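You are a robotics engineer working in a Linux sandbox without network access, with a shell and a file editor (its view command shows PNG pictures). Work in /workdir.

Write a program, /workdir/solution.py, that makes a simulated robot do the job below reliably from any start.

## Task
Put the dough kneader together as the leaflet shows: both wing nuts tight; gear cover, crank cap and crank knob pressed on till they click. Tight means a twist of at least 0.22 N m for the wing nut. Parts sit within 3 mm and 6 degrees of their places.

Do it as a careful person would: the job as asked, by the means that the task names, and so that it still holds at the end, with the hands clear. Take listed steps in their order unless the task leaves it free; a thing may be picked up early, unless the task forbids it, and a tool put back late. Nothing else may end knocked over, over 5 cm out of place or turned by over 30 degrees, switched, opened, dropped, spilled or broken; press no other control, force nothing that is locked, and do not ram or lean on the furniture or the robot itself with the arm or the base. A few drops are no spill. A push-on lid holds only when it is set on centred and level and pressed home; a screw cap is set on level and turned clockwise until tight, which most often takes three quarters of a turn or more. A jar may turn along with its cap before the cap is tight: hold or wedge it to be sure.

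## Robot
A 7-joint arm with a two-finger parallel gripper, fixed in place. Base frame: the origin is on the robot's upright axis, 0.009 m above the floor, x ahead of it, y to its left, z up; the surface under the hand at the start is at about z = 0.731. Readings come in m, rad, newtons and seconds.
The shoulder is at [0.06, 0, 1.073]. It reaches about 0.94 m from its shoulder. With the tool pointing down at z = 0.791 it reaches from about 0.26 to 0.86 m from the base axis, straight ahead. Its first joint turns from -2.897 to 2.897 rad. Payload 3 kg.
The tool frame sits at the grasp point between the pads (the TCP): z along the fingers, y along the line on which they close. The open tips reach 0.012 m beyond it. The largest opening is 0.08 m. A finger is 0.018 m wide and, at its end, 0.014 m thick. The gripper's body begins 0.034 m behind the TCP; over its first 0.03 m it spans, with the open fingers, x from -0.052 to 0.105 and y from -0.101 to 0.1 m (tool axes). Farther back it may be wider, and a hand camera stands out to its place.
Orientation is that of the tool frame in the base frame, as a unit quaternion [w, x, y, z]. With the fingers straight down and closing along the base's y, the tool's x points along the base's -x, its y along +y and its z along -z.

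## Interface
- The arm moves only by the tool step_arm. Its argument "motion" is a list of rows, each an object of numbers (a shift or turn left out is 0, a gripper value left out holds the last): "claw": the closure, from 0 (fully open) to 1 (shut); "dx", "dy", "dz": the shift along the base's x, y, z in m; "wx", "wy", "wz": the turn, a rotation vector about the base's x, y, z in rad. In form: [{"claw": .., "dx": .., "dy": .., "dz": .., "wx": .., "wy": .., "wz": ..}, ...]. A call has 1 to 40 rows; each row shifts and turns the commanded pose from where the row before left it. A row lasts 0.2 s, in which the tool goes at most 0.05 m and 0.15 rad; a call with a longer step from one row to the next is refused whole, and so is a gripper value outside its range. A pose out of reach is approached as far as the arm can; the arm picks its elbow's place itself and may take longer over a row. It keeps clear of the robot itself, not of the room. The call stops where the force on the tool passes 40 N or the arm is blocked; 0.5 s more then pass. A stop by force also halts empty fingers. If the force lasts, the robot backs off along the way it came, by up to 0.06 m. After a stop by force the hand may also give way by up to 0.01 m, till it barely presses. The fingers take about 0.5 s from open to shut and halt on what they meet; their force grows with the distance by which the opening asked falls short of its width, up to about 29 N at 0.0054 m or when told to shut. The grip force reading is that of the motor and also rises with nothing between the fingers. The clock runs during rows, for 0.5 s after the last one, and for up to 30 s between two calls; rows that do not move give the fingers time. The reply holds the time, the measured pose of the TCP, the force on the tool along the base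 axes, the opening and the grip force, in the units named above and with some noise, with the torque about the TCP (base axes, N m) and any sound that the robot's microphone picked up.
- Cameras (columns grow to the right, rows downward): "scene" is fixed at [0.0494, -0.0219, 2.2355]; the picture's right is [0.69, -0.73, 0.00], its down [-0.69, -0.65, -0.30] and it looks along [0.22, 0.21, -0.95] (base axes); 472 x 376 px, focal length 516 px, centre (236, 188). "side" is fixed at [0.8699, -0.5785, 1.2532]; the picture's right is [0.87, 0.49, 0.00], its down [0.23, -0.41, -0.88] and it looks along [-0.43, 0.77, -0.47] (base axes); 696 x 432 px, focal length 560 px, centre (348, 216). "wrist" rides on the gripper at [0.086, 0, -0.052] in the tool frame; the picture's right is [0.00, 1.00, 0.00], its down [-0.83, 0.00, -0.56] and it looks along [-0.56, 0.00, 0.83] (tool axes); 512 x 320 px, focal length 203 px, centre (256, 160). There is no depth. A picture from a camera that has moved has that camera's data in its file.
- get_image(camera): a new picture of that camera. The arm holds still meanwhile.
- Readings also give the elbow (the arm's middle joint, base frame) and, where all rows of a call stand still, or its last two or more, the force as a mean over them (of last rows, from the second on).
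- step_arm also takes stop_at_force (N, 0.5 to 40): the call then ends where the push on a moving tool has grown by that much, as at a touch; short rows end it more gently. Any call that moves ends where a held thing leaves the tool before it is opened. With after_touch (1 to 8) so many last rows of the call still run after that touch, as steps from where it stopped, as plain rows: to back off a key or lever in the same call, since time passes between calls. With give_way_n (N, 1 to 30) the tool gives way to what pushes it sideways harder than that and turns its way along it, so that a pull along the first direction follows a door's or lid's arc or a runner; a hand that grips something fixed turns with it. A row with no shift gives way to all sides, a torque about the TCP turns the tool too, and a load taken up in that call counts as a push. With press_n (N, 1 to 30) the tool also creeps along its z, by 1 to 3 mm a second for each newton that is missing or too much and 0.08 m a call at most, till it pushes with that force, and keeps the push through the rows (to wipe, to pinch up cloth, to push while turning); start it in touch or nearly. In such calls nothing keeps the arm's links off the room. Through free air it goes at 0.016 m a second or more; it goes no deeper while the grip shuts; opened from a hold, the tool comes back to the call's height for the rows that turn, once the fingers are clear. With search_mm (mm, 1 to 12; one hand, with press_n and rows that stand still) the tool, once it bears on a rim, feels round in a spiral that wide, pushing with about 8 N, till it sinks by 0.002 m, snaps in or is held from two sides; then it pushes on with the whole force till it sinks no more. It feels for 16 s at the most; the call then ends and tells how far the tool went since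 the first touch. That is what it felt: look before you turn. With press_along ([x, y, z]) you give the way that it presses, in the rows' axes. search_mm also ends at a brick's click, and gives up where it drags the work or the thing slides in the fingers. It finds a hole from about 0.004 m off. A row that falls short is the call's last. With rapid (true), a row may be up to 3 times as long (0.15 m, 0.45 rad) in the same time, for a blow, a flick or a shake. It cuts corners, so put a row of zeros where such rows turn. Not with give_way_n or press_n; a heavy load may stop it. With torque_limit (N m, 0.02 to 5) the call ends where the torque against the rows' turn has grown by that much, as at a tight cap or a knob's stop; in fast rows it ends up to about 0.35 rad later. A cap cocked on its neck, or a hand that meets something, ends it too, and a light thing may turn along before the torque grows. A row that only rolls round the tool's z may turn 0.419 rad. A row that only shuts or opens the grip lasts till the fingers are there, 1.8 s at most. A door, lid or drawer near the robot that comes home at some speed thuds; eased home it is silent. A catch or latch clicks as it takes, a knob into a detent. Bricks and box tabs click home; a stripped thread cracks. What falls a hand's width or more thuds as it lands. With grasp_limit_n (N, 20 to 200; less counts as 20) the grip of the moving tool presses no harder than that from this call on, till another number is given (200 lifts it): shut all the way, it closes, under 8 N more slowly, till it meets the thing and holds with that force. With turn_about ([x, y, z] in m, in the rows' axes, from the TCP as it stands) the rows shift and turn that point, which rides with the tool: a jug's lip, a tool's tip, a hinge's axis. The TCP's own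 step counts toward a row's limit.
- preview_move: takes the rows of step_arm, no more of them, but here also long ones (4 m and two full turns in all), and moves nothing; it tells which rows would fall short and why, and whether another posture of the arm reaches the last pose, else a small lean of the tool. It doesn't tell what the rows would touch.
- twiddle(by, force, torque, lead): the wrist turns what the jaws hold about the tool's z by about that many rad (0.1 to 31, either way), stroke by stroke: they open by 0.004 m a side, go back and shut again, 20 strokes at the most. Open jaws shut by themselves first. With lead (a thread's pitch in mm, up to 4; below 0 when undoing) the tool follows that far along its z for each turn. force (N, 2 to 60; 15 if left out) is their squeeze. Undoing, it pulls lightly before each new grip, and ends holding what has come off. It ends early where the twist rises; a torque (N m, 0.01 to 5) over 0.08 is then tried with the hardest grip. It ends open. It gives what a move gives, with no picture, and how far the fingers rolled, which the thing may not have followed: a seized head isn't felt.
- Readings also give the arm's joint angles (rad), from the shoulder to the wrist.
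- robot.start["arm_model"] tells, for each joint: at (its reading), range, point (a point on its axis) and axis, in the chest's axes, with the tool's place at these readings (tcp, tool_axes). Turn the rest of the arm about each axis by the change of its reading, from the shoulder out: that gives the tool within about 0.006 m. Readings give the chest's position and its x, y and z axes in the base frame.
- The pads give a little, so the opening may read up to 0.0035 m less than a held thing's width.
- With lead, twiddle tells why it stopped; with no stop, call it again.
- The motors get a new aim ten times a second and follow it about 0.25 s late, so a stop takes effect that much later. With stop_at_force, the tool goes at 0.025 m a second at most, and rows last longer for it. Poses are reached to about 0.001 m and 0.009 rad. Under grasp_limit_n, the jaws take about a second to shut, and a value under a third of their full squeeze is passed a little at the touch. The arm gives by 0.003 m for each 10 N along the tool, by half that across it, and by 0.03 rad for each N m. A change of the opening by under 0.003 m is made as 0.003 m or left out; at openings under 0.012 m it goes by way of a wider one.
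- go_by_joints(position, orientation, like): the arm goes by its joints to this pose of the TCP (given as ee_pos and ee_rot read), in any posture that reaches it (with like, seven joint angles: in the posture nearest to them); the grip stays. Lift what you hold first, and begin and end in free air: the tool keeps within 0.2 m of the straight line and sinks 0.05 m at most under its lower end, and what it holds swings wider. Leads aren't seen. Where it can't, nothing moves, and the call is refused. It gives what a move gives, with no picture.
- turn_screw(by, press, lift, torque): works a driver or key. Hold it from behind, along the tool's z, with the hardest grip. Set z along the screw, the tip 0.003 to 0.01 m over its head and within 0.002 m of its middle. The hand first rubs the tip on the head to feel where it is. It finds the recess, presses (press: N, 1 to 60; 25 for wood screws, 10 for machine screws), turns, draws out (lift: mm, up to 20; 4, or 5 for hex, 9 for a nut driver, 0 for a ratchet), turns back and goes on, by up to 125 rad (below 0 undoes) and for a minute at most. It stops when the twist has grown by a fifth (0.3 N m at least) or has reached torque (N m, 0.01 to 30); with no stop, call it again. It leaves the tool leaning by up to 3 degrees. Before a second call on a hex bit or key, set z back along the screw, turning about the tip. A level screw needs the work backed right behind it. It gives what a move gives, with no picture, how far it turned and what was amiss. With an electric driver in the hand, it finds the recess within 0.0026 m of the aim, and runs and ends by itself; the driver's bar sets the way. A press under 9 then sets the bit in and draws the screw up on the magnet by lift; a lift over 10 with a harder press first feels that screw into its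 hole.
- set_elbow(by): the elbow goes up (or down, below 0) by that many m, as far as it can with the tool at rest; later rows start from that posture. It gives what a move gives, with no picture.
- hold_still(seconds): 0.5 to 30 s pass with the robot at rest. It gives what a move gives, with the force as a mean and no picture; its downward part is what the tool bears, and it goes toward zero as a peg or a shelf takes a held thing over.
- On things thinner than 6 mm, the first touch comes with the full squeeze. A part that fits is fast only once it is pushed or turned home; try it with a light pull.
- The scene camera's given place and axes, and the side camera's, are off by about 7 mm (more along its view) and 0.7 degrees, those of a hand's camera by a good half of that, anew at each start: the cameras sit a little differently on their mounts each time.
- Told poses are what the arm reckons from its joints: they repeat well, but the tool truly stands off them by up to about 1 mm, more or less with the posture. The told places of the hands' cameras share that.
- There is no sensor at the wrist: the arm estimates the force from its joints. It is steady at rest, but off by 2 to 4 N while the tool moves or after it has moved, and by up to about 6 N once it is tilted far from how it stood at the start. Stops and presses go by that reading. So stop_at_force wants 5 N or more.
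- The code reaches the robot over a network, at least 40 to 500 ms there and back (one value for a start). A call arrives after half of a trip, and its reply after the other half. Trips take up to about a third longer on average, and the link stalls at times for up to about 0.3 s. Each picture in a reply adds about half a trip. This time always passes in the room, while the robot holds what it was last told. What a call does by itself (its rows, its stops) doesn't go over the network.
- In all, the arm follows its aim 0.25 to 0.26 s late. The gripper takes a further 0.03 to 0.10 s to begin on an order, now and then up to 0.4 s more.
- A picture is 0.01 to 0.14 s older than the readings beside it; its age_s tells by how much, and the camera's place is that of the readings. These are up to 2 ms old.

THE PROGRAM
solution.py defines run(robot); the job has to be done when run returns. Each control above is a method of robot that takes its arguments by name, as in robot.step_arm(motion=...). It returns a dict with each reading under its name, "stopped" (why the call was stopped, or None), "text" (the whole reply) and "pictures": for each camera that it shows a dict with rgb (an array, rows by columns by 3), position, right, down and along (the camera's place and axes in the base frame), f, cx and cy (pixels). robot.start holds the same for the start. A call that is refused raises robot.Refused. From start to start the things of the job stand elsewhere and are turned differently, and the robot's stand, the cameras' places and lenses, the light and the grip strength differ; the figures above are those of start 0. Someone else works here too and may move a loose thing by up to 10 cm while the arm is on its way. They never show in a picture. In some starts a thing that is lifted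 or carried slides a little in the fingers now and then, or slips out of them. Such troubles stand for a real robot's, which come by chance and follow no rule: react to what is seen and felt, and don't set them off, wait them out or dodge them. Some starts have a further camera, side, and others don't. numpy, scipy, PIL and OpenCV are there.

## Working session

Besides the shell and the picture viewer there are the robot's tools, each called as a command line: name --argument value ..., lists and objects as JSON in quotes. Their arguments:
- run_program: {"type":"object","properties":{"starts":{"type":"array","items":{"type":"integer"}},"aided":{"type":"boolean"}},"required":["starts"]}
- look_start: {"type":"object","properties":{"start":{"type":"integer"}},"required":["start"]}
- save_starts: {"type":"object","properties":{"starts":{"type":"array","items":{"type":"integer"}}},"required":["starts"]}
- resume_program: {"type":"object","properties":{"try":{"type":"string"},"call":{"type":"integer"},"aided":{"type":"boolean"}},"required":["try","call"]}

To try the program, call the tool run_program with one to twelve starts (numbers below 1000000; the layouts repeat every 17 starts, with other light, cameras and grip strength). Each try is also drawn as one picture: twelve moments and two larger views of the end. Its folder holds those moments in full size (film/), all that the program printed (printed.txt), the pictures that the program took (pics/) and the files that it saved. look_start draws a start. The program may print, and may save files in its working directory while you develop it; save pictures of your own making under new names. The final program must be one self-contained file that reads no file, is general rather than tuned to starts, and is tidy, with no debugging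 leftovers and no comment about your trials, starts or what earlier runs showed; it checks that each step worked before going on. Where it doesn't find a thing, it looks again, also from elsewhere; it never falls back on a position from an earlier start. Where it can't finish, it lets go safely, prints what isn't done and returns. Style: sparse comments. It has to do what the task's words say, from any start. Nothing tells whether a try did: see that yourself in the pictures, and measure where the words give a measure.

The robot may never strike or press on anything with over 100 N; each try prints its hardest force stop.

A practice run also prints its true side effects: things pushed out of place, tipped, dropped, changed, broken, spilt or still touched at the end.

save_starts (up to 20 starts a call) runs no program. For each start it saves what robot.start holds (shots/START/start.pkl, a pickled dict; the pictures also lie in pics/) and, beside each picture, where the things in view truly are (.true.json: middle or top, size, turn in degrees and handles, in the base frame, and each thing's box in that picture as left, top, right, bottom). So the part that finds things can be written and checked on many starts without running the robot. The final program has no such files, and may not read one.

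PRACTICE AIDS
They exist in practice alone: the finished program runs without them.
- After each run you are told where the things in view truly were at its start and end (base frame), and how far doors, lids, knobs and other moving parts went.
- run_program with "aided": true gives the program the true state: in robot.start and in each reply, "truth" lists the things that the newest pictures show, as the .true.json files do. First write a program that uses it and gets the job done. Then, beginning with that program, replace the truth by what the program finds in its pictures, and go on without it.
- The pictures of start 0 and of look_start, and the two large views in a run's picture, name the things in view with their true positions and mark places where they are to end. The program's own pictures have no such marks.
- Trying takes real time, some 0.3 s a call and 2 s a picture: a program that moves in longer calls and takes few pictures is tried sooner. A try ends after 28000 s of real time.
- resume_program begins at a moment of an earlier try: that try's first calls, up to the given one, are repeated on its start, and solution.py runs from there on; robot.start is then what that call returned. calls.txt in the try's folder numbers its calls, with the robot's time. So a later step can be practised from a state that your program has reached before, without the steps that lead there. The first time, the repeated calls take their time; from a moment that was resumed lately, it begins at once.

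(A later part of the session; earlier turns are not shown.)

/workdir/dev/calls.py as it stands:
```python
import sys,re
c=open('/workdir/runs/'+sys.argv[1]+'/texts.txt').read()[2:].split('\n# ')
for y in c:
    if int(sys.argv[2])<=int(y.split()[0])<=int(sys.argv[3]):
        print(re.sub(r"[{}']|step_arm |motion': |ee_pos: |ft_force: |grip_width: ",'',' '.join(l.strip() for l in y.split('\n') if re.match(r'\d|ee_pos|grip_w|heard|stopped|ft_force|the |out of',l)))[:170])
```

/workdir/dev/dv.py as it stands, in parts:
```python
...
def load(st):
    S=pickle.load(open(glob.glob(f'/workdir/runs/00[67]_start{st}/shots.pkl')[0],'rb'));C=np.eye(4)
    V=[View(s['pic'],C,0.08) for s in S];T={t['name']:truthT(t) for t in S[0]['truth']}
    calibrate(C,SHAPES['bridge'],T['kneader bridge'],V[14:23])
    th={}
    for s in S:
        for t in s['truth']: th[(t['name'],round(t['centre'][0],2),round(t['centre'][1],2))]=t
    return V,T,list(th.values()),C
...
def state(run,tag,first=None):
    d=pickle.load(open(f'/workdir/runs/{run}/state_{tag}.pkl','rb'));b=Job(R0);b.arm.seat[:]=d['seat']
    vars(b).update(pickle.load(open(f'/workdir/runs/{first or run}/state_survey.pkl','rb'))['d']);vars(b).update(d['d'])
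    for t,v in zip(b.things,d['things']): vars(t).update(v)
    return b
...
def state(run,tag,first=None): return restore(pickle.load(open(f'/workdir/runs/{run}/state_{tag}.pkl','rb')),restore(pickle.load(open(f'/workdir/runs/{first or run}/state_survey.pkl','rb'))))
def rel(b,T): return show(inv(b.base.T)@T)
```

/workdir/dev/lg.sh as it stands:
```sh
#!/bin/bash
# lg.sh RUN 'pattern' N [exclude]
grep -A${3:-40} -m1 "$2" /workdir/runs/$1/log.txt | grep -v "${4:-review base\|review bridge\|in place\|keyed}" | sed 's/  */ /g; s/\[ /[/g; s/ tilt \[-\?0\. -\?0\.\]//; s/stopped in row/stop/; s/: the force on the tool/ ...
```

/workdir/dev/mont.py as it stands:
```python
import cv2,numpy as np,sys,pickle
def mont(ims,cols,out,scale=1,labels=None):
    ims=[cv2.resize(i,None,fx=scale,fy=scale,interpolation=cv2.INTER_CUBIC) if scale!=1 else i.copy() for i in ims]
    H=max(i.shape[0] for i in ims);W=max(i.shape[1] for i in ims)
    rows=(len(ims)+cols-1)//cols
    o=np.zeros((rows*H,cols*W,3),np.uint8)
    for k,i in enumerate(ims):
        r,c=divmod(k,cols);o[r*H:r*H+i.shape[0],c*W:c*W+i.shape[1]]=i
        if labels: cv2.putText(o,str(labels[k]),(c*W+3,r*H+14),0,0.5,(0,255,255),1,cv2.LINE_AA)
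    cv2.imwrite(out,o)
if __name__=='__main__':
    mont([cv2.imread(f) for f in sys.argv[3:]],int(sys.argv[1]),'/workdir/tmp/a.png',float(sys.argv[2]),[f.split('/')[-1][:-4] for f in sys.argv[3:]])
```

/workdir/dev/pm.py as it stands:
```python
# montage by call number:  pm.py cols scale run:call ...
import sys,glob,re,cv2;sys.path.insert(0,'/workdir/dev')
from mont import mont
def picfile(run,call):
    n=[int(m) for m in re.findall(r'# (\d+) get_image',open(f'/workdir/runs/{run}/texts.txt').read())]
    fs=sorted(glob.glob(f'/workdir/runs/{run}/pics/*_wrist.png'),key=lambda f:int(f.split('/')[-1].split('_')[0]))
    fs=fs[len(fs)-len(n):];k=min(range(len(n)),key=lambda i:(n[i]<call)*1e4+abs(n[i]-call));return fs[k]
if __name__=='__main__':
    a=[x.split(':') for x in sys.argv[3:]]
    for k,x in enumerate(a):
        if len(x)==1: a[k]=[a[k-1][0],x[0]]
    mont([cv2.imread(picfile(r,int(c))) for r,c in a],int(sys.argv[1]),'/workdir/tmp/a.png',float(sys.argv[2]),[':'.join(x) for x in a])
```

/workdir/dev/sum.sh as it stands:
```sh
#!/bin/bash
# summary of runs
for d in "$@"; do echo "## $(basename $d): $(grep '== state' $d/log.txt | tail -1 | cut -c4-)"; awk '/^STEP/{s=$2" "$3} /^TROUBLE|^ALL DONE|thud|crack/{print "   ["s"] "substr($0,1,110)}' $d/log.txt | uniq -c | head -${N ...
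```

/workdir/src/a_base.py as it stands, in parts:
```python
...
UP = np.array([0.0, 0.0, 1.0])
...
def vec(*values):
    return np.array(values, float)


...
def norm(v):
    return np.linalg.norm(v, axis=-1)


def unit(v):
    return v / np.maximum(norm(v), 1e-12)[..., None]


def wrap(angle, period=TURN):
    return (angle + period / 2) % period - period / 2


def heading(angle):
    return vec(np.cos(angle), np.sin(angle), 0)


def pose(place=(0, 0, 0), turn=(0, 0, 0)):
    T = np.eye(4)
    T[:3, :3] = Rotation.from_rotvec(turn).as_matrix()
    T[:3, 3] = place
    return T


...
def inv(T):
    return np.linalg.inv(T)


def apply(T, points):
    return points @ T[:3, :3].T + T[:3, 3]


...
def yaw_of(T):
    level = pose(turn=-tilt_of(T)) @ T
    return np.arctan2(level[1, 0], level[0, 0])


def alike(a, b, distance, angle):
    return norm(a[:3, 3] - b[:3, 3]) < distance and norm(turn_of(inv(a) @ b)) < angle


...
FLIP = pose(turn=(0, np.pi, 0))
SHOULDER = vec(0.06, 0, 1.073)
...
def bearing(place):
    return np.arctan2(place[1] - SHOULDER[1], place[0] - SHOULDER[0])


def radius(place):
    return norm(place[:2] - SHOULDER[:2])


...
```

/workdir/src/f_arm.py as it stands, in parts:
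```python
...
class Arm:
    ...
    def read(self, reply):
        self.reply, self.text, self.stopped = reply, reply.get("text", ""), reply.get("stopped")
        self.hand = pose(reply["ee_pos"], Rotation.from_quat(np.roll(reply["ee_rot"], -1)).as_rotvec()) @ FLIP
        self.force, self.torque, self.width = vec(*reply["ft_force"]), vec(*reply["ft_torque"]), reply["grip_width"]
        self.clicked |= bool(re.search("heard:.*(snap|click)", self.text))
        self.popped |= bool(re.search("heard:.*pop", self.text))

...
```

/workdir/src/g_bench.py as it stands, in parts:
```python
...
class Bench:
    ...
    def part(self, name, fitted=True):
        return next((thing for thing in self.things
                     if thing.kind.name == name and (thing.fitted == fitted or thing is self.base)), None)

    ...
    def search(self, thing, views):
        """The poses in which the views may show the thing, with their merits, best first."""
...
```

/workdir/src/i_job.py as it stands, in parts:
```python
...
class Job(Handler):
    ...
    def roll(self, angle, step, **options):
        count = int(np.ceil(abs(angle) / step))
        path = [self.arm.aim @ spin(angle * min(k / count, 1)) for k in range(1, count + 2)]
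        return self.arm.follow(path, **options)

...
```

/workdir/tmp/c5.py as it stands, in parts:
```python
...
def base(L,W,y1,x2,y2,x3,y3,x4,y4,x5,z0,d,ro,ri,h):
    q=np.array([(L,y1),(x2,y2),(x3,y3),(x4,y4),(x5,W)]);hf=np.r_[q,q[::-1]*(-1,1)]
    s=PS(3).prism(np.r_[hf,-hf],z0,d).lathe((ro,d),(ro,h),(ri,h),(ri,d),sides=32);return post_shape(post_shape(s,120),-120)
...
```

```bash
cd /workdir && cat > tmp/k1.py <<'E'
exec(open('/workdir/dev/dv.py').read())
M=pickle.load(open('shots/0/start.pkl','rb'))['arm_model']
def fk(q):
    T=np.eye(4);out=[]
    for a,p,x,qq in zip(M['at'],M['point'],M['axis'],q):
        p=vec(*p)+(0,0,1.0732);x=unit(vec(*x))
        out.append((apply(T,p),T[:3,:3]@x))
        T=T@pose(p,x*(qq-a))@pose(-p)
    return out
D=[]
for f in sorted(glob.glob('runs/02[56]_*/texts.txt')):
    last=None
    for y in open(f).read()[2:].split('\n# '):
        g=lambda k:(lambda m:m and eval(m.group(1)))(re.search(k+r': (\[.*?\])',y))
        q,p,r=g('joint angles'),g('ee_pos'),g('ee_rot')
        if not q or not p: continue
        H=pose(p,Rotation.from_quat(np.roll(r,-1)).as_rotvec())@FLIP
        if H[2,2]<0.95 and H[2,3]<0.93 and (last is None or not alike(H,last,.08,.2)):
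            D.append((f.split('/')[1],int(y.split()[0]),H,vec(*q),fk(q)));last=H
pickle.dump(D,open('tmp/kin.pkl','wb'));print(len(D))
E
python3 tmp/k1.py; cat > tmp/k2.py <<'E'
exec(open('/workdir/dev/dv.py').read())
D=pickle.load(open('tmp/kin.pkl','rb'))
def fore(T,k=0.0):
    flange, down = apply(T, UP * 0.207), -T[:3, 2]
    ahead = unit(flange - SHOULDER)
    for _ in range(4):
        left=heading(bearing(flange)+np.pi/2)
        hinge=np.cross(ahead, down); hinge=unit(hinge+left*(max(hinge@left,k)-hinge@left))
        wrist = flange - 0.088 * unit(np.cross(down, hinge))
        span = norm(wrist - SHOULDER)
        bend = np.arccos(np.clip((0.393**2 + span**2 - 0.327**2)/(2*0.393*span),-1,1))
        pitch = np.arcsin((SHOULDER - wrist)[2]/span) + bend + 0.21
        ahead = heading(bearing(wrist))*np.cos(pitch) - UP*np.sin(pitch)
    return wrist,ahead,hinge
for k in (-1,0,.1,.2,.3,.5):
    E=[]
    for r,n,H,q,F in D:
        w,a,h=fore(H,k);E.append((norm(w-F[4][0]),norm(w+.085*h-F[4][0]-.085*F[5][1]),norm(w-.2*a-F[4][0]+.2*F[4][1])))
    E=np.array(E)*1000;print(k,np.percentile(E,(50,90,97,100),axis=0).round().tolist())
E=[]
for r,n,H,q,F in D:
    w,a,h=fore(H,.2);E.append(norm(w+.085*h-F[4][0]-.085*F[5][1]))
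for i in np.argsort(E)[::-1][:16]:
    r,n,H,q,F=D[i];w,a,h=fore(H,.2);left=heading(bearing(w)+np.pi/2);d=-H[:3,2]
    print(r,n,'%.0f'%(E[i]*1000),'r %.2f'%radius(H[:3,3]),'out %.2f side %.2f'%(d@heading(bearing(w)),d@left),'inplane %.2f'%(np.cross(a,d)@left),q[2:6],(w-F[4][0])[2].round(3))
E
python3 tmp/k2.py
```

```text
106
-1 [[8.0, 10.0, 25.0], [39.0, 54.0, 67.0], [129.0, 180.0, 89.0], [176.0, 245.0, 180.0]]
0 [[8.0, 10.0, 23.0], [40.0, 56.0, 67.0], [63.0, 89.0, 91.0], [127.0, 177.0, 180.0]]
0.1 [[7.0, 10.0, 22.0], [37.0, 51.0, 63.0], [44.0, 61.0, 87.0], [95.0, 135.0, 180.0]]
0.2 [[7.0, 10.0, 24.0], [39.0, 53.0, 63.0], [55.0, 77.0, 87.0], [116.0, 164.0, 180.0]]
0.3 [[8.0, 12.0, 23.0], [38.0, 53.0, 65.0], [61.0, 85.0, 87.0], [128.0, 180.0, 178.0]]
0.5 [[8.0, 11.0, 22.0], [36.0, 54.0, 61.0], [66.0, 92.0, 86.0], [140.0, 195.0, 167.0]]
025_start14 348 164 r 0.37 out 0.37 side 0.08 inplane -0.42 [-0.14  2.58  2.36  0.18] -0.042
026_start25 89 132 r 0.66 out 0.27 side 0.26 inplane 0.28 [ 0.86  1.87 -0.9   0.44] 0.029
026_start23 250 93 r 0.76 out 0.61 side -0.04 inplane -0.12 [-0.01  1.55 -1.12 -0.01] -0.027
026_start23 430 77 r 0.77 out 0.61 side -0.05 inplane -0.09 [-0.02  1.52 -0.97 -0.01] -0.021
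026_start23 381 77 r 0.76 out 0.60 side -0.05 inplane -0.11 [-0.08  1.59 -0.93 -0.05] -0.02
026_start23 283 77 r 0.76 out 0.56 side -0.05 inplane -0.04 [ 0.11  1.56 -1.06  0.08] -0.019
026_start23 347 69 r 0.76 out 0.61 side -0.05 inplane -0.13 [-0.12  1.61 -0.84 -0.08] -0.018
025_start3 51 61 r 0.83 out 0.47 side 0.15 inplane 0.33 [ 0.48  1.18 -0.47  0.38] 0.009
025_start13 109 57 r 0.87 out 0.58 side -0.28 inplane 0.30 [-0.53  0.99  0.14  0.33] 0.019
025_start12 744 55 r 0.58 out -0.05 side 0.37 inplane 0.68 [ 1.04  2.08 -0.17  0.81] 0.014
026_start23 429 54 r 0.77 out 0.61 side -0.05 inplane 0.06 [ 0.21  1.67 -0.86  0.15] -0.013
026_start30 255 52 r 0.87 out 0.58 side -0.27 inplane 0.30 [-0.48  0.99  0.09  0.33] 0.018
026_start26 52 51 r 0.86 out 0.57 side 0.02 inplane 0.23 [ 0.39  0.99 -0.69  0.31] -0.002
026_start25 82 49 r 0.84 out 0.32 side 0.19 inplane 0.61 [ 0.87  0.86 -0.83  0.8 ] 0.006
026_start30 113 49 r 0.81 out 0.42 side 0.25 inplane 0.33 [ 0.39  1.25 -0.06  0.35] 0.013
025_start0 907 47 r 0.68 out 0.28 side 0.54 inplane 0.26 [0.63 1.85 0.46 0.37] 0.019
```

```bash
cd /workdir && W=140 dev/lg.sh 026_start17 'state survey' 40 'review base\|review bridge\|in place\|keyed\|closeup\|lean 0 .*True'; echo; W=140 dev/lg.sh 026_start30 'state survey' 150 'review base\|review bridge\|in place\|keyed\|closeup\|lean 0 .*True' | head -90
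```

```text
== state survey call 47 pic 21 t 86.8 cpu 50 MB 265 05:54:03
 grasp blade -2.9 [0. 0. -49.] yaw -90.0 cost 0.0 roll 0.16 lean 7 w 22 True
 grasp gear 1.4 [-2.06 0. -22.13] yaw -45.0 tilt [0. 8.] cost 3.4 roll 0.39 lean 8 w 22 True
 grasp nut 27.5 [1.88 0.04 -20.94] yaw -71.1 tilt [0. -8.] cost 22.1 roll 1.81 lean 4 w 36 False
 rescan nut [311.78 -199.18 2.56] yaw 68.4 tilt [17.6 -0.2] 1.07 [1.07 1.06 0.63 0.45 0.5 0.56 0.51 0.59 0.48]
 grasp nut 33.2 [1.79 0.12 -21.9 ] yaw -71.1 tilt [0. -8.] cost 27.8 roll 1.81 lean 6 w 36 False
 grasp nut 33.2 [1.79 0.12 -21.9 ] yaw -71.1 tilt [0. -8.] cost 27.8 roll 1.81 lean 6 w 36 False
 closed 1.8 0.014 [-0.8 0.3 4.4] [-1.12 -0.49 -5.42] yaw -0.0 tilt [-0.6 0.1]
TROUBLE the fingers missed the part 
 grasp nut 33.4 [-1.79 -0.12 -21.9 ] yaw 108.9 tilt [0. 8.] cost 27.8 roll -1.33 lean 6 w 36 False
 rescan nut [311.28 -200.1 -0.21] yaw 162.4 0.97 [0.54 0.97 0.52 0.52 0.5 0.53 0.55 0.5 0.46]
 grasp nut 8.3 [0. 0. -21.09] yaw 90.0 cost 3.2 roll 0.64 lean 0 w 36 False
 grasp nut 8.3 [0. 0. -21.09] yaw 90.0 cost 3.2 roll 0.64 lean 0 w 36 False
 closed 6.7 0.0348 [-2.1 -0.7 -1.6] [0.25 -0.29 -0.02] yaw -0.0 tilt [0.2 0.1]
 track [0.08 0.01 0.11] yaw -0.0 tilt [-0.2 -0.4] [0.81 0.81 0.81 0.33 0.81 0.81] 0.0348
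 spot [520.35 -151.42 -0.11] yaw -164.9 1.3139123130708943
 grasp nut 39.9 [10.56 -0.03 -0.11] yaw 90.0 tilt [0. -131.] cost 7.6 roll 2.55 lean 1 w 36 False
 rescan nut [455.27 -56.2 12.71] yaw -86.1 tilt [-10.7 130.6] 1.00 [1. 0.47 0.98 0.98 0.99 0.99 0.51 0.99 0.3 ]
 grasp nut 39.8 [11.09 0.03 -0.92] yaw 90.0 tilt [0. -127.6] cost 7.9 roll 2.57 lean 0 w 36 False
 grasp nut 39.8 [11.09 0.03 -0.92] yaw 90.0 tilt [0. -127.6] cost 7.9 roll 2.57 lean 0 w 36 False
 closed 6.1 0.0348 [-1. 0.1 -1.3] [-0.06 -0.22 0.57] yaw -0.2 tilt [-0.2 0. ]
 track [0.11 -0.16 0.27] yaw -1.1 tilt [-0. 0.8] [0.68 0.69 0.68 0.35 0.69 0.68] 0.0348
 spot [538.69 -13.68 8.67] yaw -135.1 tilt [66.2 64.4] 2.4886419678116996
 grasp nut 28.8 [-4.35 -0.02 -16.43] yaw -90.0 tilt [0. 47.3] cost 3.6 roll -1.42 lean 45 w 36 False
 rescan nut [540.45 -11.28 7.25] yaw 26.1 tilt [65.7 65. ] 1.02 [1.02 0.57 1.03 1.03 1.03 0.67 1.02 1.01 0.52]
 grasp nut 35.1 [-2.8 0. -15.45] yaw 71.1 tilt [0. 47.5] cost 10.0 roll -1.42 lean 45 w 36 False
 grasp nut 35.1 [-2.8 0. -15.45] yaw 71.1 tilt [0. 47.5] cost 10.0 roll -1.42 lean 45 w 36 False

== state survey call 40 pic 18 t 40.5 cpu 52 MB 263 05:54:05
 grasp cover 300.0 None False
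 grasp cover 300.0 None False
 grasp cover 300.0 None False
 drag [-12.25 -32.94 41.22] yaw 47.9 tilt [28.8 -17.3] [-25.15 -37.32 0. ] 122.22521078263361
 grasp cover 300.0 None False
 rescan cover [362.24 196. -0.79] yaw -11.3 1.03 [0.21 1.03 0.39 0.33 0.72 0.29 0.4 ]
 rescan cover [362.31 195.72 -0.53] yaw -11.3 1.05 [1.05 1.05 0.43 0.41 0.74 0.41 0.43]
 grasp cover 300.0 None False
 grasp cover 300.0 None False
 drag [-14.93 -23.96 39.73] yaw -102.4 tilt [33.6 -7.4] [-8.95 -44.1 0. ] 140.33702803661518
 grasp cover 115.5 [-0.71 1.85 -39.67] yaw -180.0 tilt [0. -22.] cost 50.2 roll 1.86 lean 27 w 58 True
 rescan cover [355.59 190.22 26.84] yaw -3.7 tilt [68.4 -4.7] 0.98 [0.4 0.51 0.98 0.39 0.33 0.42 0.87]
 rescan cover [355.49 189.99 27.09] yaw -3.9 tilt [68.6 -4.9] 0.96 [0.95 0.58 0.96 0.3 0.39 0.31 0.86]
 grasp cover 300.0 None False
 grasp cover 300.0 None False
 drag [-12.38 34.97 39.89] yaw 97.2 tilt [-40.5 5.7] [-44.17 -8.6 0. ] 112.08193010510695
 grasp cover 300.0 None False
 rescan cover [317.12 187.77 35.44] yaw 25.1 tilt [173. 7.9] 0.87 [0.43 0.9 0.37 0.21 0.87 0.19 0.38]
 rescan cover [317.17 187.71 35.63] yaw 25.1 tilt [173. 7.8] 0.93 [0.93 0.96 0.35 0.24 0.93 0.21 0.35]
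 grasp cover 300.0 None False
 grasp cover 300.0 None False
 drag [-6.93 30.94 -10.92] yaw 65.2 tilt [-138.8 70.9] [-8.95 -44.1 0. ] 106.08878175802829
 grasp cover 65.1 [19.3 0. -2.05] yaw -180.0 tilt [0. -167.6] cost 21.9 roll -1.49 lean 17 w 58 False
 rescan cover [325.69 196.61 34.82] yaw 10.4 tilt [173.2 -4.4] 0.96 [0.3 0.57 0.39 0.32 0.96 0.26 0.35]
 rescan cover [325.64 196.48 34.82] yaw 10.4 tilt [173.2 -4.3] 0.95 [0.95 0.98 0.38 0.35 0.95 0.37 0.35]
 grasp cover 300.0 None False
 grasp cover 300.0 None False
 drag [-9.41 33.02 -8.58] yaw 72.2 tilt [-136. 49.5] [-25.15 -37.32 0. ] 112.01525450164242
 grasp cover 300.0 None False
 rescan cover [340.99 195.35 31.04] yaw -168.6 tilt [180. 0.6] 0.86 [0.27 0.93 0.35 0.26 0.86 0.27 0.37]
 rescan cover [340.99 195.36 31.09] yaw -71.6 tilt [119. 134.7] 0.90 [0.9 0.97 0.44 0.36 0.91 0.37 0.43]
 grasp cover 300.0 None False
 grasp cover 300.0 None False
 drag [38.52 -21.76 -10.5 ] yaw -50.9 tilt [117. 96.2] [-8.95 -44.1 0. ] 132.67811944673485
 grasp blade -2.7 [-0. 0. -49.] yaw 15.0 cost 0.0 roll 0.36 lean 10 w 22 True
 grasp bush -1.6 [0. 0. -21.] yaw -105.4 cost 0.0 roll 1.34 lean 9 w 26 True
 grasp nut 21.8 [-0. -0.2 -20.98] yaw 90.0 cost 13.7 roll -1.20 lean 11 w 36 False
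 grasp nut 6.5 [-0. 0. -20.] yaw -90.0 cost 1.0 roll 1.94 lean 0 w 36 False
 grasp nut 20.0 [0. -0.15 -20.76] yaw 90.0 cost 12.4 roll -1.20 lean 11 w 36 False
 closed 10.0 0.035 [1.6 0.5 1.4] [-0.23 -0.16 0.02] yaw 0.2 tilt [-0. 0.1]
 track [0.13 -0.09 0.26] yaw -0.2 tilt [-0.1 -1.8] [0.69 0.69 0.69 0.23 0.69 0.69] 0.035
 spot [-512. -116. -0.] yaw 3.5 2.003332621997625
 grasp nut 82.1 [20.57 -1.16 -7.05] yaw -108.9 tilt [0. -112.] cost 46.8 roll -1.19 lean 24 w 36 False
 rescan nut [157.77 -96.21 7.51] yaw -101.4 tilt [10.3 -89.4] 1.10 [1.1 0.49 1.09 0.52 1.09 1.09 1.09 1.09 0.5 ]
 grasp nut 76.2 [20.09 -0.84 -4.42] yaw -90.0 tilt [0. -119.7] cost 41.6 roll -1.02 lean 30 w 36 False
 grasp nut 83.6 [20.67 -1.18 -7.32] yaw -108.9 tilt [0. -111.7] cost 47.2 roll -1.20 lean 24 w 36 False
 closed -0.6 0.0 [1.3 1.9 2.5] [1.29 -0.68 -2.39] yaw -0.3 tilt [-0.2 -0.1]
TROUBLE the fingers missed the part 
 grasp nut 91.6 [20.67 -1.18 -7.32] yaw -108.9 tilt [0. -111.7] cost 47.2 roll -1.20 lean 24 w 36 False
 rescan nut [128.58 -96.88 21. ] yaw -162.9 tilt [-121.1 -37.3] 0.26 [0.11 0.17 0.26 0.13 0.23 0.23 0.12 0.24 0.15]
 searched nut [('[108.57 -96.31 12.74] yaw -60.7 tilt [-62. 110.6]', '0.88'), ('[-305.48 -118.3 9.39] yaw 111.2', '0.55'), ('[112.66 -84.03 
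 rescan nut [108.63 -96.28 12.54] yaw 120.3 tilt [-61.9 110.1] 0.99 [0.99 0.52 0.99 0.99 0.99 0.99 0.98 0.99 0.47]
 grasp nut 300.0 None False
 grasp nut 300.0 None False
 drag [-2.93 15.57 -6.68] yaw -74.8 tilt [-126.4 2. ] [37.32 -25.15 0. ] 12.319108071387857
 grasp nut 300.0 None False
 rescan nut [144.6 -114.27 7.55] yaw 142.2 tilt [-50.8 73.6] 1.06 [0.75 0.48 1.06 0.74 0.73 1.06 1.05 1.06 0.54]
 grasp nut 300.0 None False
 grasp nut 300.0 None False
 drag [4.78 17.36 3.15] yaw -10.6 tilt [-85.1 26.9] [-8.95 -44.1 0. ] 15.357932690613685
 grasp nut 47.1 [-14. 0.01 -6.43] yaw 108.9 tilt [0. 89.2] cost 13.4 roll -0.63 lean 1 w 36 False
 rescan nut [136.2 -153.44 7.91] yaw -38.0 tilt [-51.6 75.3] 1.02 [1.02 0.5 1.02 1.02 1.02 1.02 1.01 0.67 0.49]
 grasp nut 50.8 [-9. 0. -6.13] yaw -71.1 tilt [0. 89.7] cost 17.2 roll -0.64 lean 1 w 36 False
 grasp nut 50.8 [-9. 0. -6.13] yaw -71.1 tilt [0. 89.7] cost 17.2 roll -0.64 lean 1 w 36 False
 blocked [-0.37 -0.23 5.48] yaw -0.2 tilt [-0.3 0. ] stop 9 changed by as much as was asked; the commanded pose now lies on the row's line, 
TROUBLE something is in the way of the fingers 
 grasp nut 51.1 [9. -0. -6.13] yaw 108.9 tilt [0. -89.7] cost 17.2 roll 2.50 lean 1 w 36 False
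 rescan nut [136.27 -153.4 8.27] yaw 142.5 tilt [-52. 75.4] 1.00 [0.99 0.45 1. 1. 0.71 1. 0.99 1. 0.49]
 grasp nut 300.0 None False
 grasp nut 43.6 [9. 0. -5.81] yaw -71.1 tilt [0. -90.8] cost 10.0 roll 2.51 lean 1 w 36 False
 drag [11.15 15.26 7.31] yaw -41.0 tilt [-86.3 28.1] [8.95 44.1 0. ] 9.161407310677948
 grasp nut 300.0 None False
 rescan nut [167.87 -106.43 -9.56] yaw 90.0 0.17 [0.02 0.17 0.12 0.12 0.13 0.12 0.11 0.13 0.14]
 searched nut [('[136.6 -151.91 8.75] yaw -83.3 tilt [-41.1 82. ]', '0.99'), ('[140.18 -151.56 -3.11] yaw 155.5 tilt [-8.4 7.8]', '0.59')]
 rescan nut [136.72 -152.06 7.77] yaw 98.2 tilt [-41.2 81.6] 1.00 [0.99 0.41 0.77 0.77 0.99 1. 0.99 0.99 0.46]
 grasp nut 38.3 [14. 0. -5.74] yaw -108.9 tilt [0. -91.1] cost 5.0 roll 2.38 lean 0 w 36 False
 grasp nut 38.3 [14. 0. -5.74] yaw -108.9 tilt [0. -91.1] cost 5.0 roll 2.38 lean 0 w 36 False
 blocked [0.1 -0.12 6.56] yaw -0.0 tilt [0.2 0.2] stop 9 changed by as much as was asked; the commanded pose now lies on the row's line, as 
TROUBLE something is in the way of the fingers 
 grasp pinion 25.2 [-30.4 0. -51.42] yaw -30.0 tilt [0. 35.] cost 13.7 roll -0.12 lean 35 w 7 True
 grasp pinion 21.6 [-34.07 -0. -48.6 ] yaw 60.0 tilt [0. 40.] cost 14.2 roll -0.43 lean 40 w 7 False
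 grasp pinion 20.9 [-34.07 -0. -48.6 ] yaw 60.0 tilt [0. 40.] cost 14.2 roll -0.43 lean 40 w 7 True
 closed 10.0 0.0099 [0.8 0.6 1.4] [-0.45 -0.19 -0.1 ] yaw -0.1 tilt [-0. -0.1]
 track [0.06 -0.05 -0.93] yaw -1.6 tilt [-0.1 -0. ] [0.71 0.71 0.71 0.7 0.71 0.72] 0.0099
 spot [532. -92. -0.] yaw 123.5 2.1074618448637055
 SOUND 261 heard: thud
TROUBLE the part slipped out of the fingers heard: thud | stop 6: the held thing left the tool; the commanded pose is now the measured one
== state -1 call 262 pic 96 t 675.3 cpu 226 MB 263 06:08:29
```

```bash
cd /workdir && cat dev/pm.py; python3 - <<'E'
exec(open('/workdir/dev/dv.py').read())
for r in ['026_start30','025_start13','023_start13','025_start3','026_start20','023_start3','025_start12','023_start12']:
    try: b=state(r,'survey')
    except Exception as e: print(r,e);continue
    t=b.part('cover',False);print(r,rel(b,t.T),'r %.3f'%radius(t.middle),'table %.3f'%b.table,'yaw vs bearing %.0f'%np.degrees(wrap(yaw_of(t.T)-bearing(t.middle))),'shoulder',apply(inv(b.base.T),SHOULDER))
for r in sorted(glob.glob('runs/02[56]_*')):
    r=r[5:];b=state(r,'survey');t=max(b.things,key=lambda t:radius(t.middle));print(r,apply(inv(b.base.T),SHOULDER),t.kind.name,'%.3f'%radius(t.middle))
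E
```

```text
# montage by call number:  pm.py cols scale run:call ...
import sys,glob,re,cv2;sys.path.insert(0,'/workdir/dev')
from mont import mont
def picfile(run,call):
    n=[int(m) for m in re.findall(r'# (\d+) get_image',open(f'/workdir/runs/{run}/texts.txt').read())]
    fs=sorted(glob.glob(f'/workdir/runs/{run}/pics/*_wrist.png'),key=lambda f:int(f.split('/')[-1].split('_')[0]))
    fs=fs[len(fs)-len(n):];k=min(range(len(n)),key=lambda i:(n[i]<call)*1e4+abs(n[i]-call));return fs[k]
if __name__=='__main__':
    a=[x.split(':') for x in sys.argv[3:]]
    for k,x in enumerate(a):
        if len(x)==1: a[k]=[a[k-1][0],x[0]]
    mont([cv2.imread(picfile(r,int(c))) for r,c in a],int(sys.argv[1]),'/workdir/tmp/a.png',float(sys.argv[2]),[':'.join(x) for x in a])
026_start30 [363.68 180.85   3.62] yaw -13.5 tilt 7.4 r 0.892 table 0.735 yaw vs bearing -77 shoulder [-0.02 -0.62  0.34]
025_start13 [363.41 180.84   3.66] yaw -13.3 tilt 7.3 r 0.892 table 0.733 yaw vs bearing -77 shoulder [-0.02 -0.62  0.34]
023_start13 [363.57 181.09   3.5 ] yaw -13.3 tilt 7.4 r 0.892 table 0.733 yaw vs bearing -77 shoulder [-0.02 -0.62  0.34]
025_start3 [350.83 217.16  -0.8 ] yaw 89.7 tilt 0.0 r 0.861 table 0.732 yaw vs bearing 17 shoulder [ 0.09 -0.59  0.34]
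026_start20 [350.93 217.34  -0.61] yaw 89.8 tilt 0.0 r 0.861 table 0.742 yaw vs bearing 18 shoulder [ 0.09 -0.59  0.33]
023_start3 [351.21 217.05  -1.21] yaw 89.6 tilt 0.0 r 0.861 table 0.732 yaw vs bearing 17 shoulder [ 0.09 -0.59  0.34]
025_start12 [361.83 226.67  -0.59] yaw -71.2 tilt 0.0 r 0.867 table 0.737 yaw vs bearing -137 shoulder [ 0.01 -0.57  0.34]
023_start12 [361.91 226.53  -0.61] yaw -71.3 tilt 0.0 r 0.867 table 0.737 yaw vs bearing -137 shoulder [ 0.01 -0.57  0.34]
025_start0 [-0.05 -0.46  0.34] gear 0.807
025_start10 [-0.03 -0.53  0.33] gear 0.832
025_start11 [ 0.01 -0.42  0.32] nut 0.792
025_start12 [ 0.01 -0.57  0.34] cover 0.867
025_start13 [-0.02 -0.62  0.34] cover 0.892
025_start14 [ 0.05 -0.44  0.34] nut 0.750
025_start15 [-0.03 -0.43  0.33] gear 0.739
025_start16 [-0.13 -0.42  0.33] gear 0.773
025_start3 [ 0.09 -0.59  0.34] cover 0.861
025_start4 [-0.08 -0.47  0.33] bridge 0.667
025_start5 [-0.06 -0.52  0.33] gear 0.854
025_start9 [ 0.1  -0.6   0.33] gear 0.875
026_start17 [-0.05 -0.46  0.33] gear 0.807
026_start18 [-0.05 -0.45  0.33] gear 0.775
026_start19 [ 0.   -0.53  0.34] pinion 0.833
026_start20 [ 0.09 -0.59  0.33] cover 0.861
026_start21 [-0.08 -0.47  0.32] bridge 0.668
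026_start22 [-0.06 -0.52  0.33] gear 0.853
026_start23 [ 0.05 -0.6   0.33] gear 0.872
026_start24 [-0.05 -0.45  0.33] crank 0.823
026_start25 [ 0.01 -0.51  0.33] gear 0.849
026_start26 [ 0.1  -0.6   0.34] gear 0.876
026_start27 [-0.03 -0.53  0.34] gear 0.831
026_start30 [-0.02 -0.62  0.34] cover 0.892
```

look_start --start 47

```text
t: 0.0
ee_pos: [0.5024, 0.0088, 0.9851]
ee_rot: [0.0, 0.0, 1.0, 0.0]
ft_force: [0.0, 0.0, 0.0]
ft_torque: [0.0, 0.0, 0.0]
grip_width: 0.0799
grasp_force: 0.2
joint angles: [0.021, -0.192, -0.002, 2.529, 0.0, 0.805, 0.019]
elbow: [0.0811, 0.0001, 1.3989]
chest position: [0.0001, -0.0, 1.0731]
chest axes: [[1.0, 0.0, 0.0], [0.0, 1.0, 0.0], [0.0, 0.0, 1.0]]
pictures: runs/028_start47/pics/000_scene.png, runs/028_start47/pics/000_wrist.png, runs/028_start47/pics/000_side.png
```

View /workdir/runs/028_start47/pics/000_side.png

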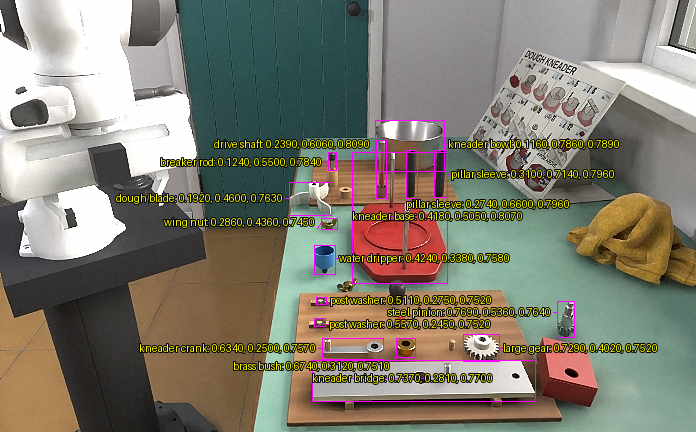

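```bash
cd /workdir && W=140 dev/lg.sh 025_start13 'state survey' 60 'review base\|review bridge\|in place\|keyed\|closeup\|lean 0 .*True' | head -30; python3 dev/calls.py 026_start30 41 62 | cut -c1-150
```

```text
== state survey call 47 pic 21 t 104.5 cpu 62 MB 264 04:38:48
None
 grasp cover 300.0 None False
 grasp cover 300.0 None False
 grasp blade -2.7 [0. -0. -49.] yaw 15.0 cost 0.0 roll 0.36 lean 10 w 22 True
 grasp bush -1.4 [0. 0. -21.] yaw -101.1 cost 0.0 roll 1.25 lean 8 w 26 True
 grasp nut 20.4 [0. -0.35 -21.74] yaw 90.0 cost 12.6 roll -1.21 lean 11 w 36 False
 grasp nut 6.5 [0. 0. -20.] yaw -90.0 cost 1.0 roll 1.94 lean 0 w 36 False
 grasp nut 18.1 [0. -0.14 -20.71] yaw 90.0 cost 10.5 roll -1.20 lean 11 w 36 False
 closed 0.0348 [0.2 -0.5 1.3] [-0.22 -0.35 0.3 ] yaw 0.1 tilt [0. -0.2]
 track [0.16 -0.01 -0.39] yaw -0.3 tilt [-0.1 -1.6] [0.64 0.64 0.64 0.26 0.64 0.61] 0.0348
 spot [-536. -104. -0.] yaw 3.6 2.240347399733423
 grasp nut 300.0 None False
 rescan nut [157.87 -96.62 8.15] yaw -101.9 tilt [11.2 -90.2] 0.97 [0.94 0.48 0.97 0.54 0.97 0.97 0.58 0.97 0.46]
 grasp nut 44.8 [14. -0.65 -10.44] yaw -90.0 tilt [0. -90.5] cost 20.5 roll -1.14 lean 8 w 36 False
 grasp nut 300.0 None False
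 closed 0.0235 [-2.4 1.2 5.4] [0.19 2.07 3.23] yaw 0.2 tilt [0.1 -0.2]
TROUBLE the fingers missed the part 
 grasp nut 300.0 None False
 rescan nut [157.7 -97.99 8.2 ] yaw -98.6 tilt [17.2 -88.9] 1.00 [1. 0.45 0.54 0.52 1. 1. 1. 1. 0.45]
 grasp nut 51.1 [-14. 0.65 -10.53] yaw 90.0 tilt [0. 90.2] cost 20.5 roll 2.07 lean 8 w 36 False
 grasp nut 300.0 None False
 closed 0.0232 [-1.9 1.2 6.2] [-0.17 -1.19 3.39] yaw 0.1 tilt [0.2 0.2]
TROUBLE the fingers missed the part 
 grasp nut 300.0 None False
 rescan nut [155.35 -95.18 8.9 ] yaw 140.4 tilt [87. -33.] 0.97 [0.44 0.52 0.97 0.97 0.97 0.97 0.97 0.96 0.47]
 grasp nut 300.0 None False
 grasp pinion 19.1 [-30.4 0. -51.42] yaw -30.0 tilt [0. 35.] cost 13.7 roll -0.11 lean 35 w 7 True
 grasp pinion 21.4 [-34.07 0. -48.6 ] yaw 60.0 tilt [0. 40.] cost 14.2 roll -0.44 lean 40 w 7 False
 grasp pinion 20.7 [-30.4 -0. -51.42] yaw 30.0 tilt [0. 35.] cost 13.7 roll 0.09 lean 35 w 7 True
41 21, rapid: True [0.7468, 0.4007, 0.8147] [0.7, -1.1, 1.5] 0.08
42 get_image camera: wrist
43 12, rapid: True [0.7472, 0.4005, 0.8145] [1.8, 1.4, 1.3] 0.08
44 get_image camera: wrist
45 12, rapid: True [0.7469, 0.4006, 0.8153] [2.0, -0.7, 2.0] 0.08
46 get_image camera: wrist
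47 10, rapid: True [0.7919, 0.4468, 0.8082] [1.0, -1.2, 2.8] 0.0
48 19, stop_at_force: 7 [0.7932, 0.4471, 0.7807] [2.9, 1.0, 1.9] 0.0 stopped in row 19: the force on the tool changed by as much as was asked; the com
49 24, press_n: 7, press_along: [0, 0, -1] [0.7723, 0.4357, 0.77] [1.8, 1.6, 2.3] 0.0 the forearm leant on something, up to 18 N stopped in row 15: th
50 5 [0.7724, 0.4356, 0.8097] [0.3, -0.2, 1.2] 0.0
51 10, rapid: True [0.7474, 0.4074, 0.8156] [0.4, -0.5, 0.4] 0.08
52 get_image camera: wrist
53 12, rapid: True [0.7479, 0.4081, 0.8154] [2.8, 0.2, 0.8] 0.08
54 get_image camera: wrist
55 11, rapid: True [0.7477, 0.4079, 0.8158] [2.1, 1.0, -0.7] 0.08
56 get_image camera: wrist
57 9, rapid: True [0.7423, 0.4047, 0.8054] [2.1, 1.7, 2.5] 0.08
58 get_image camera: wrist
59 11, rapid: True [0.7422, 0.4049, 0.805] [2.7, -0.2, 1.0] 0.08
60 get_image camera: wrist
61 12, rapid: True [0.7425, 0.4049, 0.8059] [1.2, 0.8, 1.6] 0.08
62 get_image camera: wrist
```

```bash
cd /workdir && N=14 dev/sum.sh runs/025_*; grep -h "grasp cover" runs/025_start{13,3,12}/log.txt runs/023_start13/log.txt | cut -c1-140
```

```text
## 025_start0: state 8 call 681 pic 228 t 1347.1 cpu 204 MB 262 05:03:11
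      1    [] TROUBLE the fingers missed the part 
      1    [] TROUBLE the part slipped out of the fingers stopped in row 16: the held thing left the tool; the commanded pos
      1    [1 shaft]    SOUND 205 heard: thud
      1    [1 shaft] TROUBLE the part slipped out of the fingers heard: thud | stopped in row 6: the held thing left the tool; the 
      1    [2 blade] TROUBLE the part slipped out of the fingers stopped in row 6: the held thing left the tool; the commanded pose
      6    [9 nut] TROUBLE the fingers missed the part 
 the nut could not be fitted
## 025_start10: state 15 call 833 pic 273 t 1552.9 cpu 104 MB 267 05:07:42
      6    [16 crank] TROUBLE the crank does not sit right 
 the crank could not be fitted
## 025_start11: state 15 call 845 pic 275 t 1673.2 cpu 179 MB 262 05:10:53
      1    [0 bowl] TROUBLE the bowl has moved 
      6    [16 crank] TROUBLE the crank does not sit right 
 the crank could not be fitted
## 025_start12: state 17 call 929 pic 299 t 1959.0 cpu 104 MB 264 05:18:12
      1    [4 sleeve] TROUBLE the part slipped out of the fingers stopped in row 9: the held thing left the tool; the commanded pose
      1    [18 knob] ALL DONE
## 025_start13: state 12 call 931 pic 299 t 2199.1 cpu 240 MB 264 05:21:29
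      2    [] TROUBLE the fingers missed the part 
      1    [9 nut] TROUBLE the nut can't be taken as it lies 
      6    [13 cover] TROUBLE the cover can't be reached 
 the cover could not be fitted
## 025_start14: state 9 call 616 pic 192 t 1404.9 cpu 93 MB 264 05:05:40
      6    [10 bush] TROUBLE the bush does not go in 
  spot [ 520.48 -114.26   -0.02] yaw -90.0 tilt [0. 0.] 1.5852757967889661
## 025_start15: state 6 call 403 pic 145 t 931.5 cpu 129 MB 263 04:52:43
      1    [5 bridge] TROUBLE the part slipped out of the fingers 
      1    [7 washer]    SOUND 422 heard: thud
      1    [7 washer] TROUBLE the part slipped out of the fingers heard: thud | stopped in row 9: the held thing left the tool; the 
      2    [7 washer] TROUBLE the fingers missed the part 
      1    [7 washer] TROUBLE something is in the way of the fingers 
      1    [7 washer] TROUBLE the fingers missed the part 
      1    [7 washer] TROUBLE something is in the way of the fingers 
 the washer could not be fitted
## 025_start16: state 15 call 928 pic 286 t 1754.9 cpu 95 MB 261 05:20:09
      3    [10 bush] TROUBLE the bush does not go in 
      1    [16 crank] TROUBLE the crank does not sit right out of reach, approached as far as the arm can: row 1
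      5    [16 crank] TROUBLE the crank does not sit right 
 the crank could not be fitted
## 025_start3: state 15 call 864 pic 275 t 1679.1 cpu 104 MB 263 05:10:36
      6    [16 crank] TROUBLE the crank does not sit right 
 the crank could not be fitted
## 025_start4: state 15 call 804 pic 262 t 1675.3 cpu 108 MB 263 05:10:54
      6    [16 crank] TROUBLE the crank does not sit right 
 the crank could not be fitted
## 025_start5: state 15 call 874 pic 279 t 1716.2 cpu 105 MB 262 05:10:55
      1    [15 rod] TROUBLE the part slipped out of the fingers stopped in row 7: the held thing left the tool; the commanded pose
      6    [16 crank] TROUBLE the crank does not sit right 
 the crank could not be fitted
## 025_start9: state 15 call 1037 pic 334 t 1889.0 cpu 142 MB 265 05:13:14
      1    [2 blade] TROUBLE the part slipped out of the fingers stopped in row 7: the held thing left the tool; the commanded pose
      1    [10 bush] TROUBLE the part slipped out of the fingers stopped in row 5: the held thing left the tool; the commanded pose
      1    [10 bush] TROUBLE the part slipped out of the fingers stopped in row 9: the held thing left the tool; the commanded pose
      2    [13 cover] TROUBLE the part slipped out of the fingers 
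      6    [16 crank] TROUBLE the crank does not sit right 
 the crank could not be fitted
  grasp cover 300.0 None False
  grasp cover 300.0 None False
  grasp cover 300.0 None False
  grasp cover 300.0 None False
  grasp cover 300.0 None False
  grasp cover 300.0 None False
  grasp cover 300.0 None False
  grasp cover 300.0 None False
  grasp cover 300.0 None False
  grasp cover 6.1 [ 11.69  -0.   -31.91] yaw -0.0 tilt [ 0. 15.] cost 5.4 roll 0.31 lean 15 w 58 True
  grasp cover 10.7 [ 19.66  -0.   -20.05] yaw -180.0 tilt [  0. -30.] cost 4.1 roll 3.45 lean 30 w 58 False
  grasp cover 6.0 [ 11.69   0.   -31.91] yaw -0.0 tilt [ 0. 15.] cost 5.4 roll 0.32 lean 15 w 58 True
  grasp cover -2.2 [ 10.   0. -28.] yaw -180.0 tilt [ 0. -0.] cost 0.0 roll 1.51 lean 0 w 58 True
  grasp cover -0.5 [ 10.  -0. -28.] yaw -180.0 tilt [ 0. -0.] cost 0.0 roll 1.51 lean 0 w 58 True
  grasp cover 21.8 [ 36.45   0.19 -34.01] yaw 180.0 tilt [0. 8.] cost 22.2 roll 0.75 lean 18 w 58 True
  grasp cover 13.9 [ 33.85  -0.   -41.38] yaw 180.0 tilt [ 0. 22.] cost 11.3 roll 0.78 lean 22 w 58 True
  grasp cover 60.0 None False
  grasp cover 60.0 None False
```

```bash
cd /workdir && grep -n -B6 -A2 "travel stopped" runs/026_start17/log.txt | cut -c1-330 | head -30; for r in runs/02[56]_*; do grep -H "travel stopped" $r/log.txt | cut -c6-200; done; grep -c "leant" runs/02[56]_*/texts.txt | grep -v ":0"
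```

```text
139-TROUBLE DROP heard: thud
140-  searched knob [('[170.59 -17.49  10.18] yaw -34.2 tilt [-27.  -51.1]', '0.80'), ('[170.6  -17.48  10.19] yaw -30.0 tilt [-26.9 -51.2]', '0.80'), ('[  -6.78 -205.13    3.25] yaw 88.0 tilt [80.4 -2.8]', '0.72')]
141-  closeup knob [0.44 0.13 0.4 ] yaw 0.5 tilt [0.8 0.1] 0.76
142-  rescan knob [170.55 -17.38  10.77] yaw -33.2 tilt [-26.1 -51.6] 0.76 [0.76 0.39 0.76 0.43]
143-  grasp knob 300.0 None False
144-  drag [21.47  2.43 32.91] yaw -170.6 tilt [-9.2 73.5] [ 41.6  -17.15   0.  ] 19.066667991140747
145:   travel stopped stopped in row 16: the force on the tool passed its limit at 82 N (the readings are from after the stop); the commanded pose is now the measured one [ 3.83  0.41 11.83] yaw 0.1 tilt [ 0.1 -0.1] [0.353, 0.312, -0.04, 2.363, 0.607, 0.571, -2.15]
146-TROUBLE the arm was stopped on its way stopped in row 16: the force on the tool passed its limit at 82 N (the readings are from after the stop); the commanded pose is now the measured one
147-  closeup knob [-0.43 -0.06  1.23] yaw -3.7 tilt [-5.6 -0.4] 0.73
026_start17/log.txt:   travel stopped stopped in row 16: the force on the tool passed its limit at 82 N (the readings are from after the stop); the commanded pose is now the measured one [ 3.83  
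026_start20/log.txt:   travel stopped stopped in row 18: the force on the tool passed its limit at 40 N (the readings are from after the stop); the commanded pose is now the measured one [ 7.6   
026_start23/log.txt:   travel stopped the wrist leant on something, up to 16 N | hardest press of base, trunk or arm so far: 46 N | stopped in row 23: the arm was blocked (hand on something outsi
026_start23/log.txt:   travel stopped the wrist leant on something, up to 29 N | hardest press of base, trunk or arm so far: 46 N | stopped in row 11: the arm was blocked (hand on something outsi
runs/026_start23/texts.txt:20
runs/026_start30/texts.txt:3
```

```bash
cd /workdir && for r in 026_start17 026_start20 026_start25 026_start30; do grep -B12 -A3 "passed its limit" runs/$r/texts.txt | grep "^# \|ee_pos\|ee_rot\|passed" | cut -c1-100 | tr '\n' ' ' | sed 's/# /\n# /g' | grep passed | cut -c1-260; done; python3 - <<'E'
exec(open('/workdir/dev/dv.py').read())
for r in ['026_start17','026_start20','026_start25','026_start30']:
  b=state(r,'survey')
  for y in open(f'runs/{r}/texts.txt').read()[2:].split('\n# '):
    if 'passed its limit' in y:
        g=lambda k:eval(re.search(k+r': (\[.*?\])',y).group(1))
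        H=pose(g('ee_pos'),Rotation.from_quat(np.roll(g('ee_rot'),-1)).as_rotvec())@FLIP
        print(r,y.split('\n')[0][:70],re.search('at \d+ N',y).group(0),rel(b,H),'post in hand',apply(inv(H)@b.base.T,vec(.12,0,.1426))*1000,g('ft_force'),g('ft_torque'))
E
```

```text
ee_pos: [0.524, 0.1707, 0.8304] ee_rot: [-0.085, 0.813, -0.562, -0.124] stopped in row 16: the force on the tool passed its limit at 82 N (the readings are from after the s 
# 293 step_arm {'motion': 15, 'rapid': True}  ee_pos: [0.524, 0.1734, 0.9236] ee_pos: [0.5306, 0.1756, 0.8324] ee_rot: [-0.104, 0.814, -0.555, -0.137] stopped in row 3: the force on the tool passed its limit at 42 N (the readings are from after the st 
ee_pos: [0.5263, 0.3349, 0.8264] ee_rot: [-0.101, 0.735, -0.661, -0.113] stopped in row 18: the force on the tool passed its limit at 40 N (the readings are from after the s 
ee_rot: [-0.001, 0.711, -0.703, -0.001] stopped in row 1: the force on the tool passed its limit at 57 N (the readings are from after the st 
# 132 step_arm {'motion': 1}  ee_pos: [0.4647, 0.0861, 0.7672] ee_pos: [0.4391, 0.1888, 0.7677] ee_rot: [0.038, 0.832, -0.551, 0.057] stopped in row 3: the force on the tool passed its limit at 60 N (the readings are from after the st 
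# 216 step_arm {'motion': 5}  ee_pos: [0.4388, 0.1884, 0.8075] ee_pos: [0.439, 0.1877, 0.7731] ee_rot: [-0.001, 0.98, 0.199, -0.001] stopped in row 4: the force on the tool passed its limit at 40 N (the readings are from after the st 
ee_pos: [0.4801, 0.3323, 0.7469] ee_rot: [0.0, -0.561, 0.828, 0.0] stopped in row 20: the force on the tool passed its limit at 44 N (the readings are from after the s 
026_start17 292 step_arm {'motion': 18, 'rapid': True}  at 82 N [156.01 -10.43  84.17] yaw 155.8 tilt 17.3 post in hand [52.82  5.32 44.74] [-0.7, 0.0, -0.1] [0.11, -0.03, -0.07]
026_start17 325 step_arm {'motion': 26, 'stop_at_force': 7}  at 82 N [157.2   -2.3   86.17] yaw 156.5 tilt 19.8 post in hand [52.11 11.84 41.45] [-0.6, -0.6, -1.0] [0.15, 0.05, -0.1]
026_start20 493 step_arm {'motion': 21, 'rapid': True}  at 40 N [153.53 -21.57  83.97] yaw 143.9 tilt 17.4 post in hand [55.54  2.38 44.02] [-0.1, 1.5, 1.2] [-0.26, -0.24, 0.19]
026_start25 131 step_arm {'motion': 1}  at 57 N [ 271.43 -191.91   22.13] yaw 130.2 tilt 0.2 post in hand [244.67  -8.01 119.78] [0.8, -0.2, 1.3] [0.13, 0.06, 0.17]
026_start25 215 step_arm {'motion': 9}  at 60 N [ 186.03 -127.79   22.23] yaw 152.5 tilt 7.9 post in hand [100.06 -82.76 135.35] [-0.5, -0.2, 2.5] [0.17, 0.05, 0.24]
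026_start25 235 step_arm {'motion': 7, 'stop_at_force': 12}  at 60 N [ 186.66 -128.7    27.63] yaw -117.5 tilt 0.2 post in hand [ -83.12 -118.88  114.82] [0.8, -0.4, -0.7] [0.17, -0.05, 0.09]
026_start30 220 step_arm {'motion': 24, 'press_n': 7, 'press_along': [0, 0, -1]}  at 44 N [ 146.86 -109.99   12.12] yaw 101.8 tilt 0.0 post in hand [113.16   3.88 130.48] [1.9, -1.6, 3.3] [0.0, 0.21, 0.0]<stdin>:8: SyntaxWarning: invalid escape sequence '\d'
```

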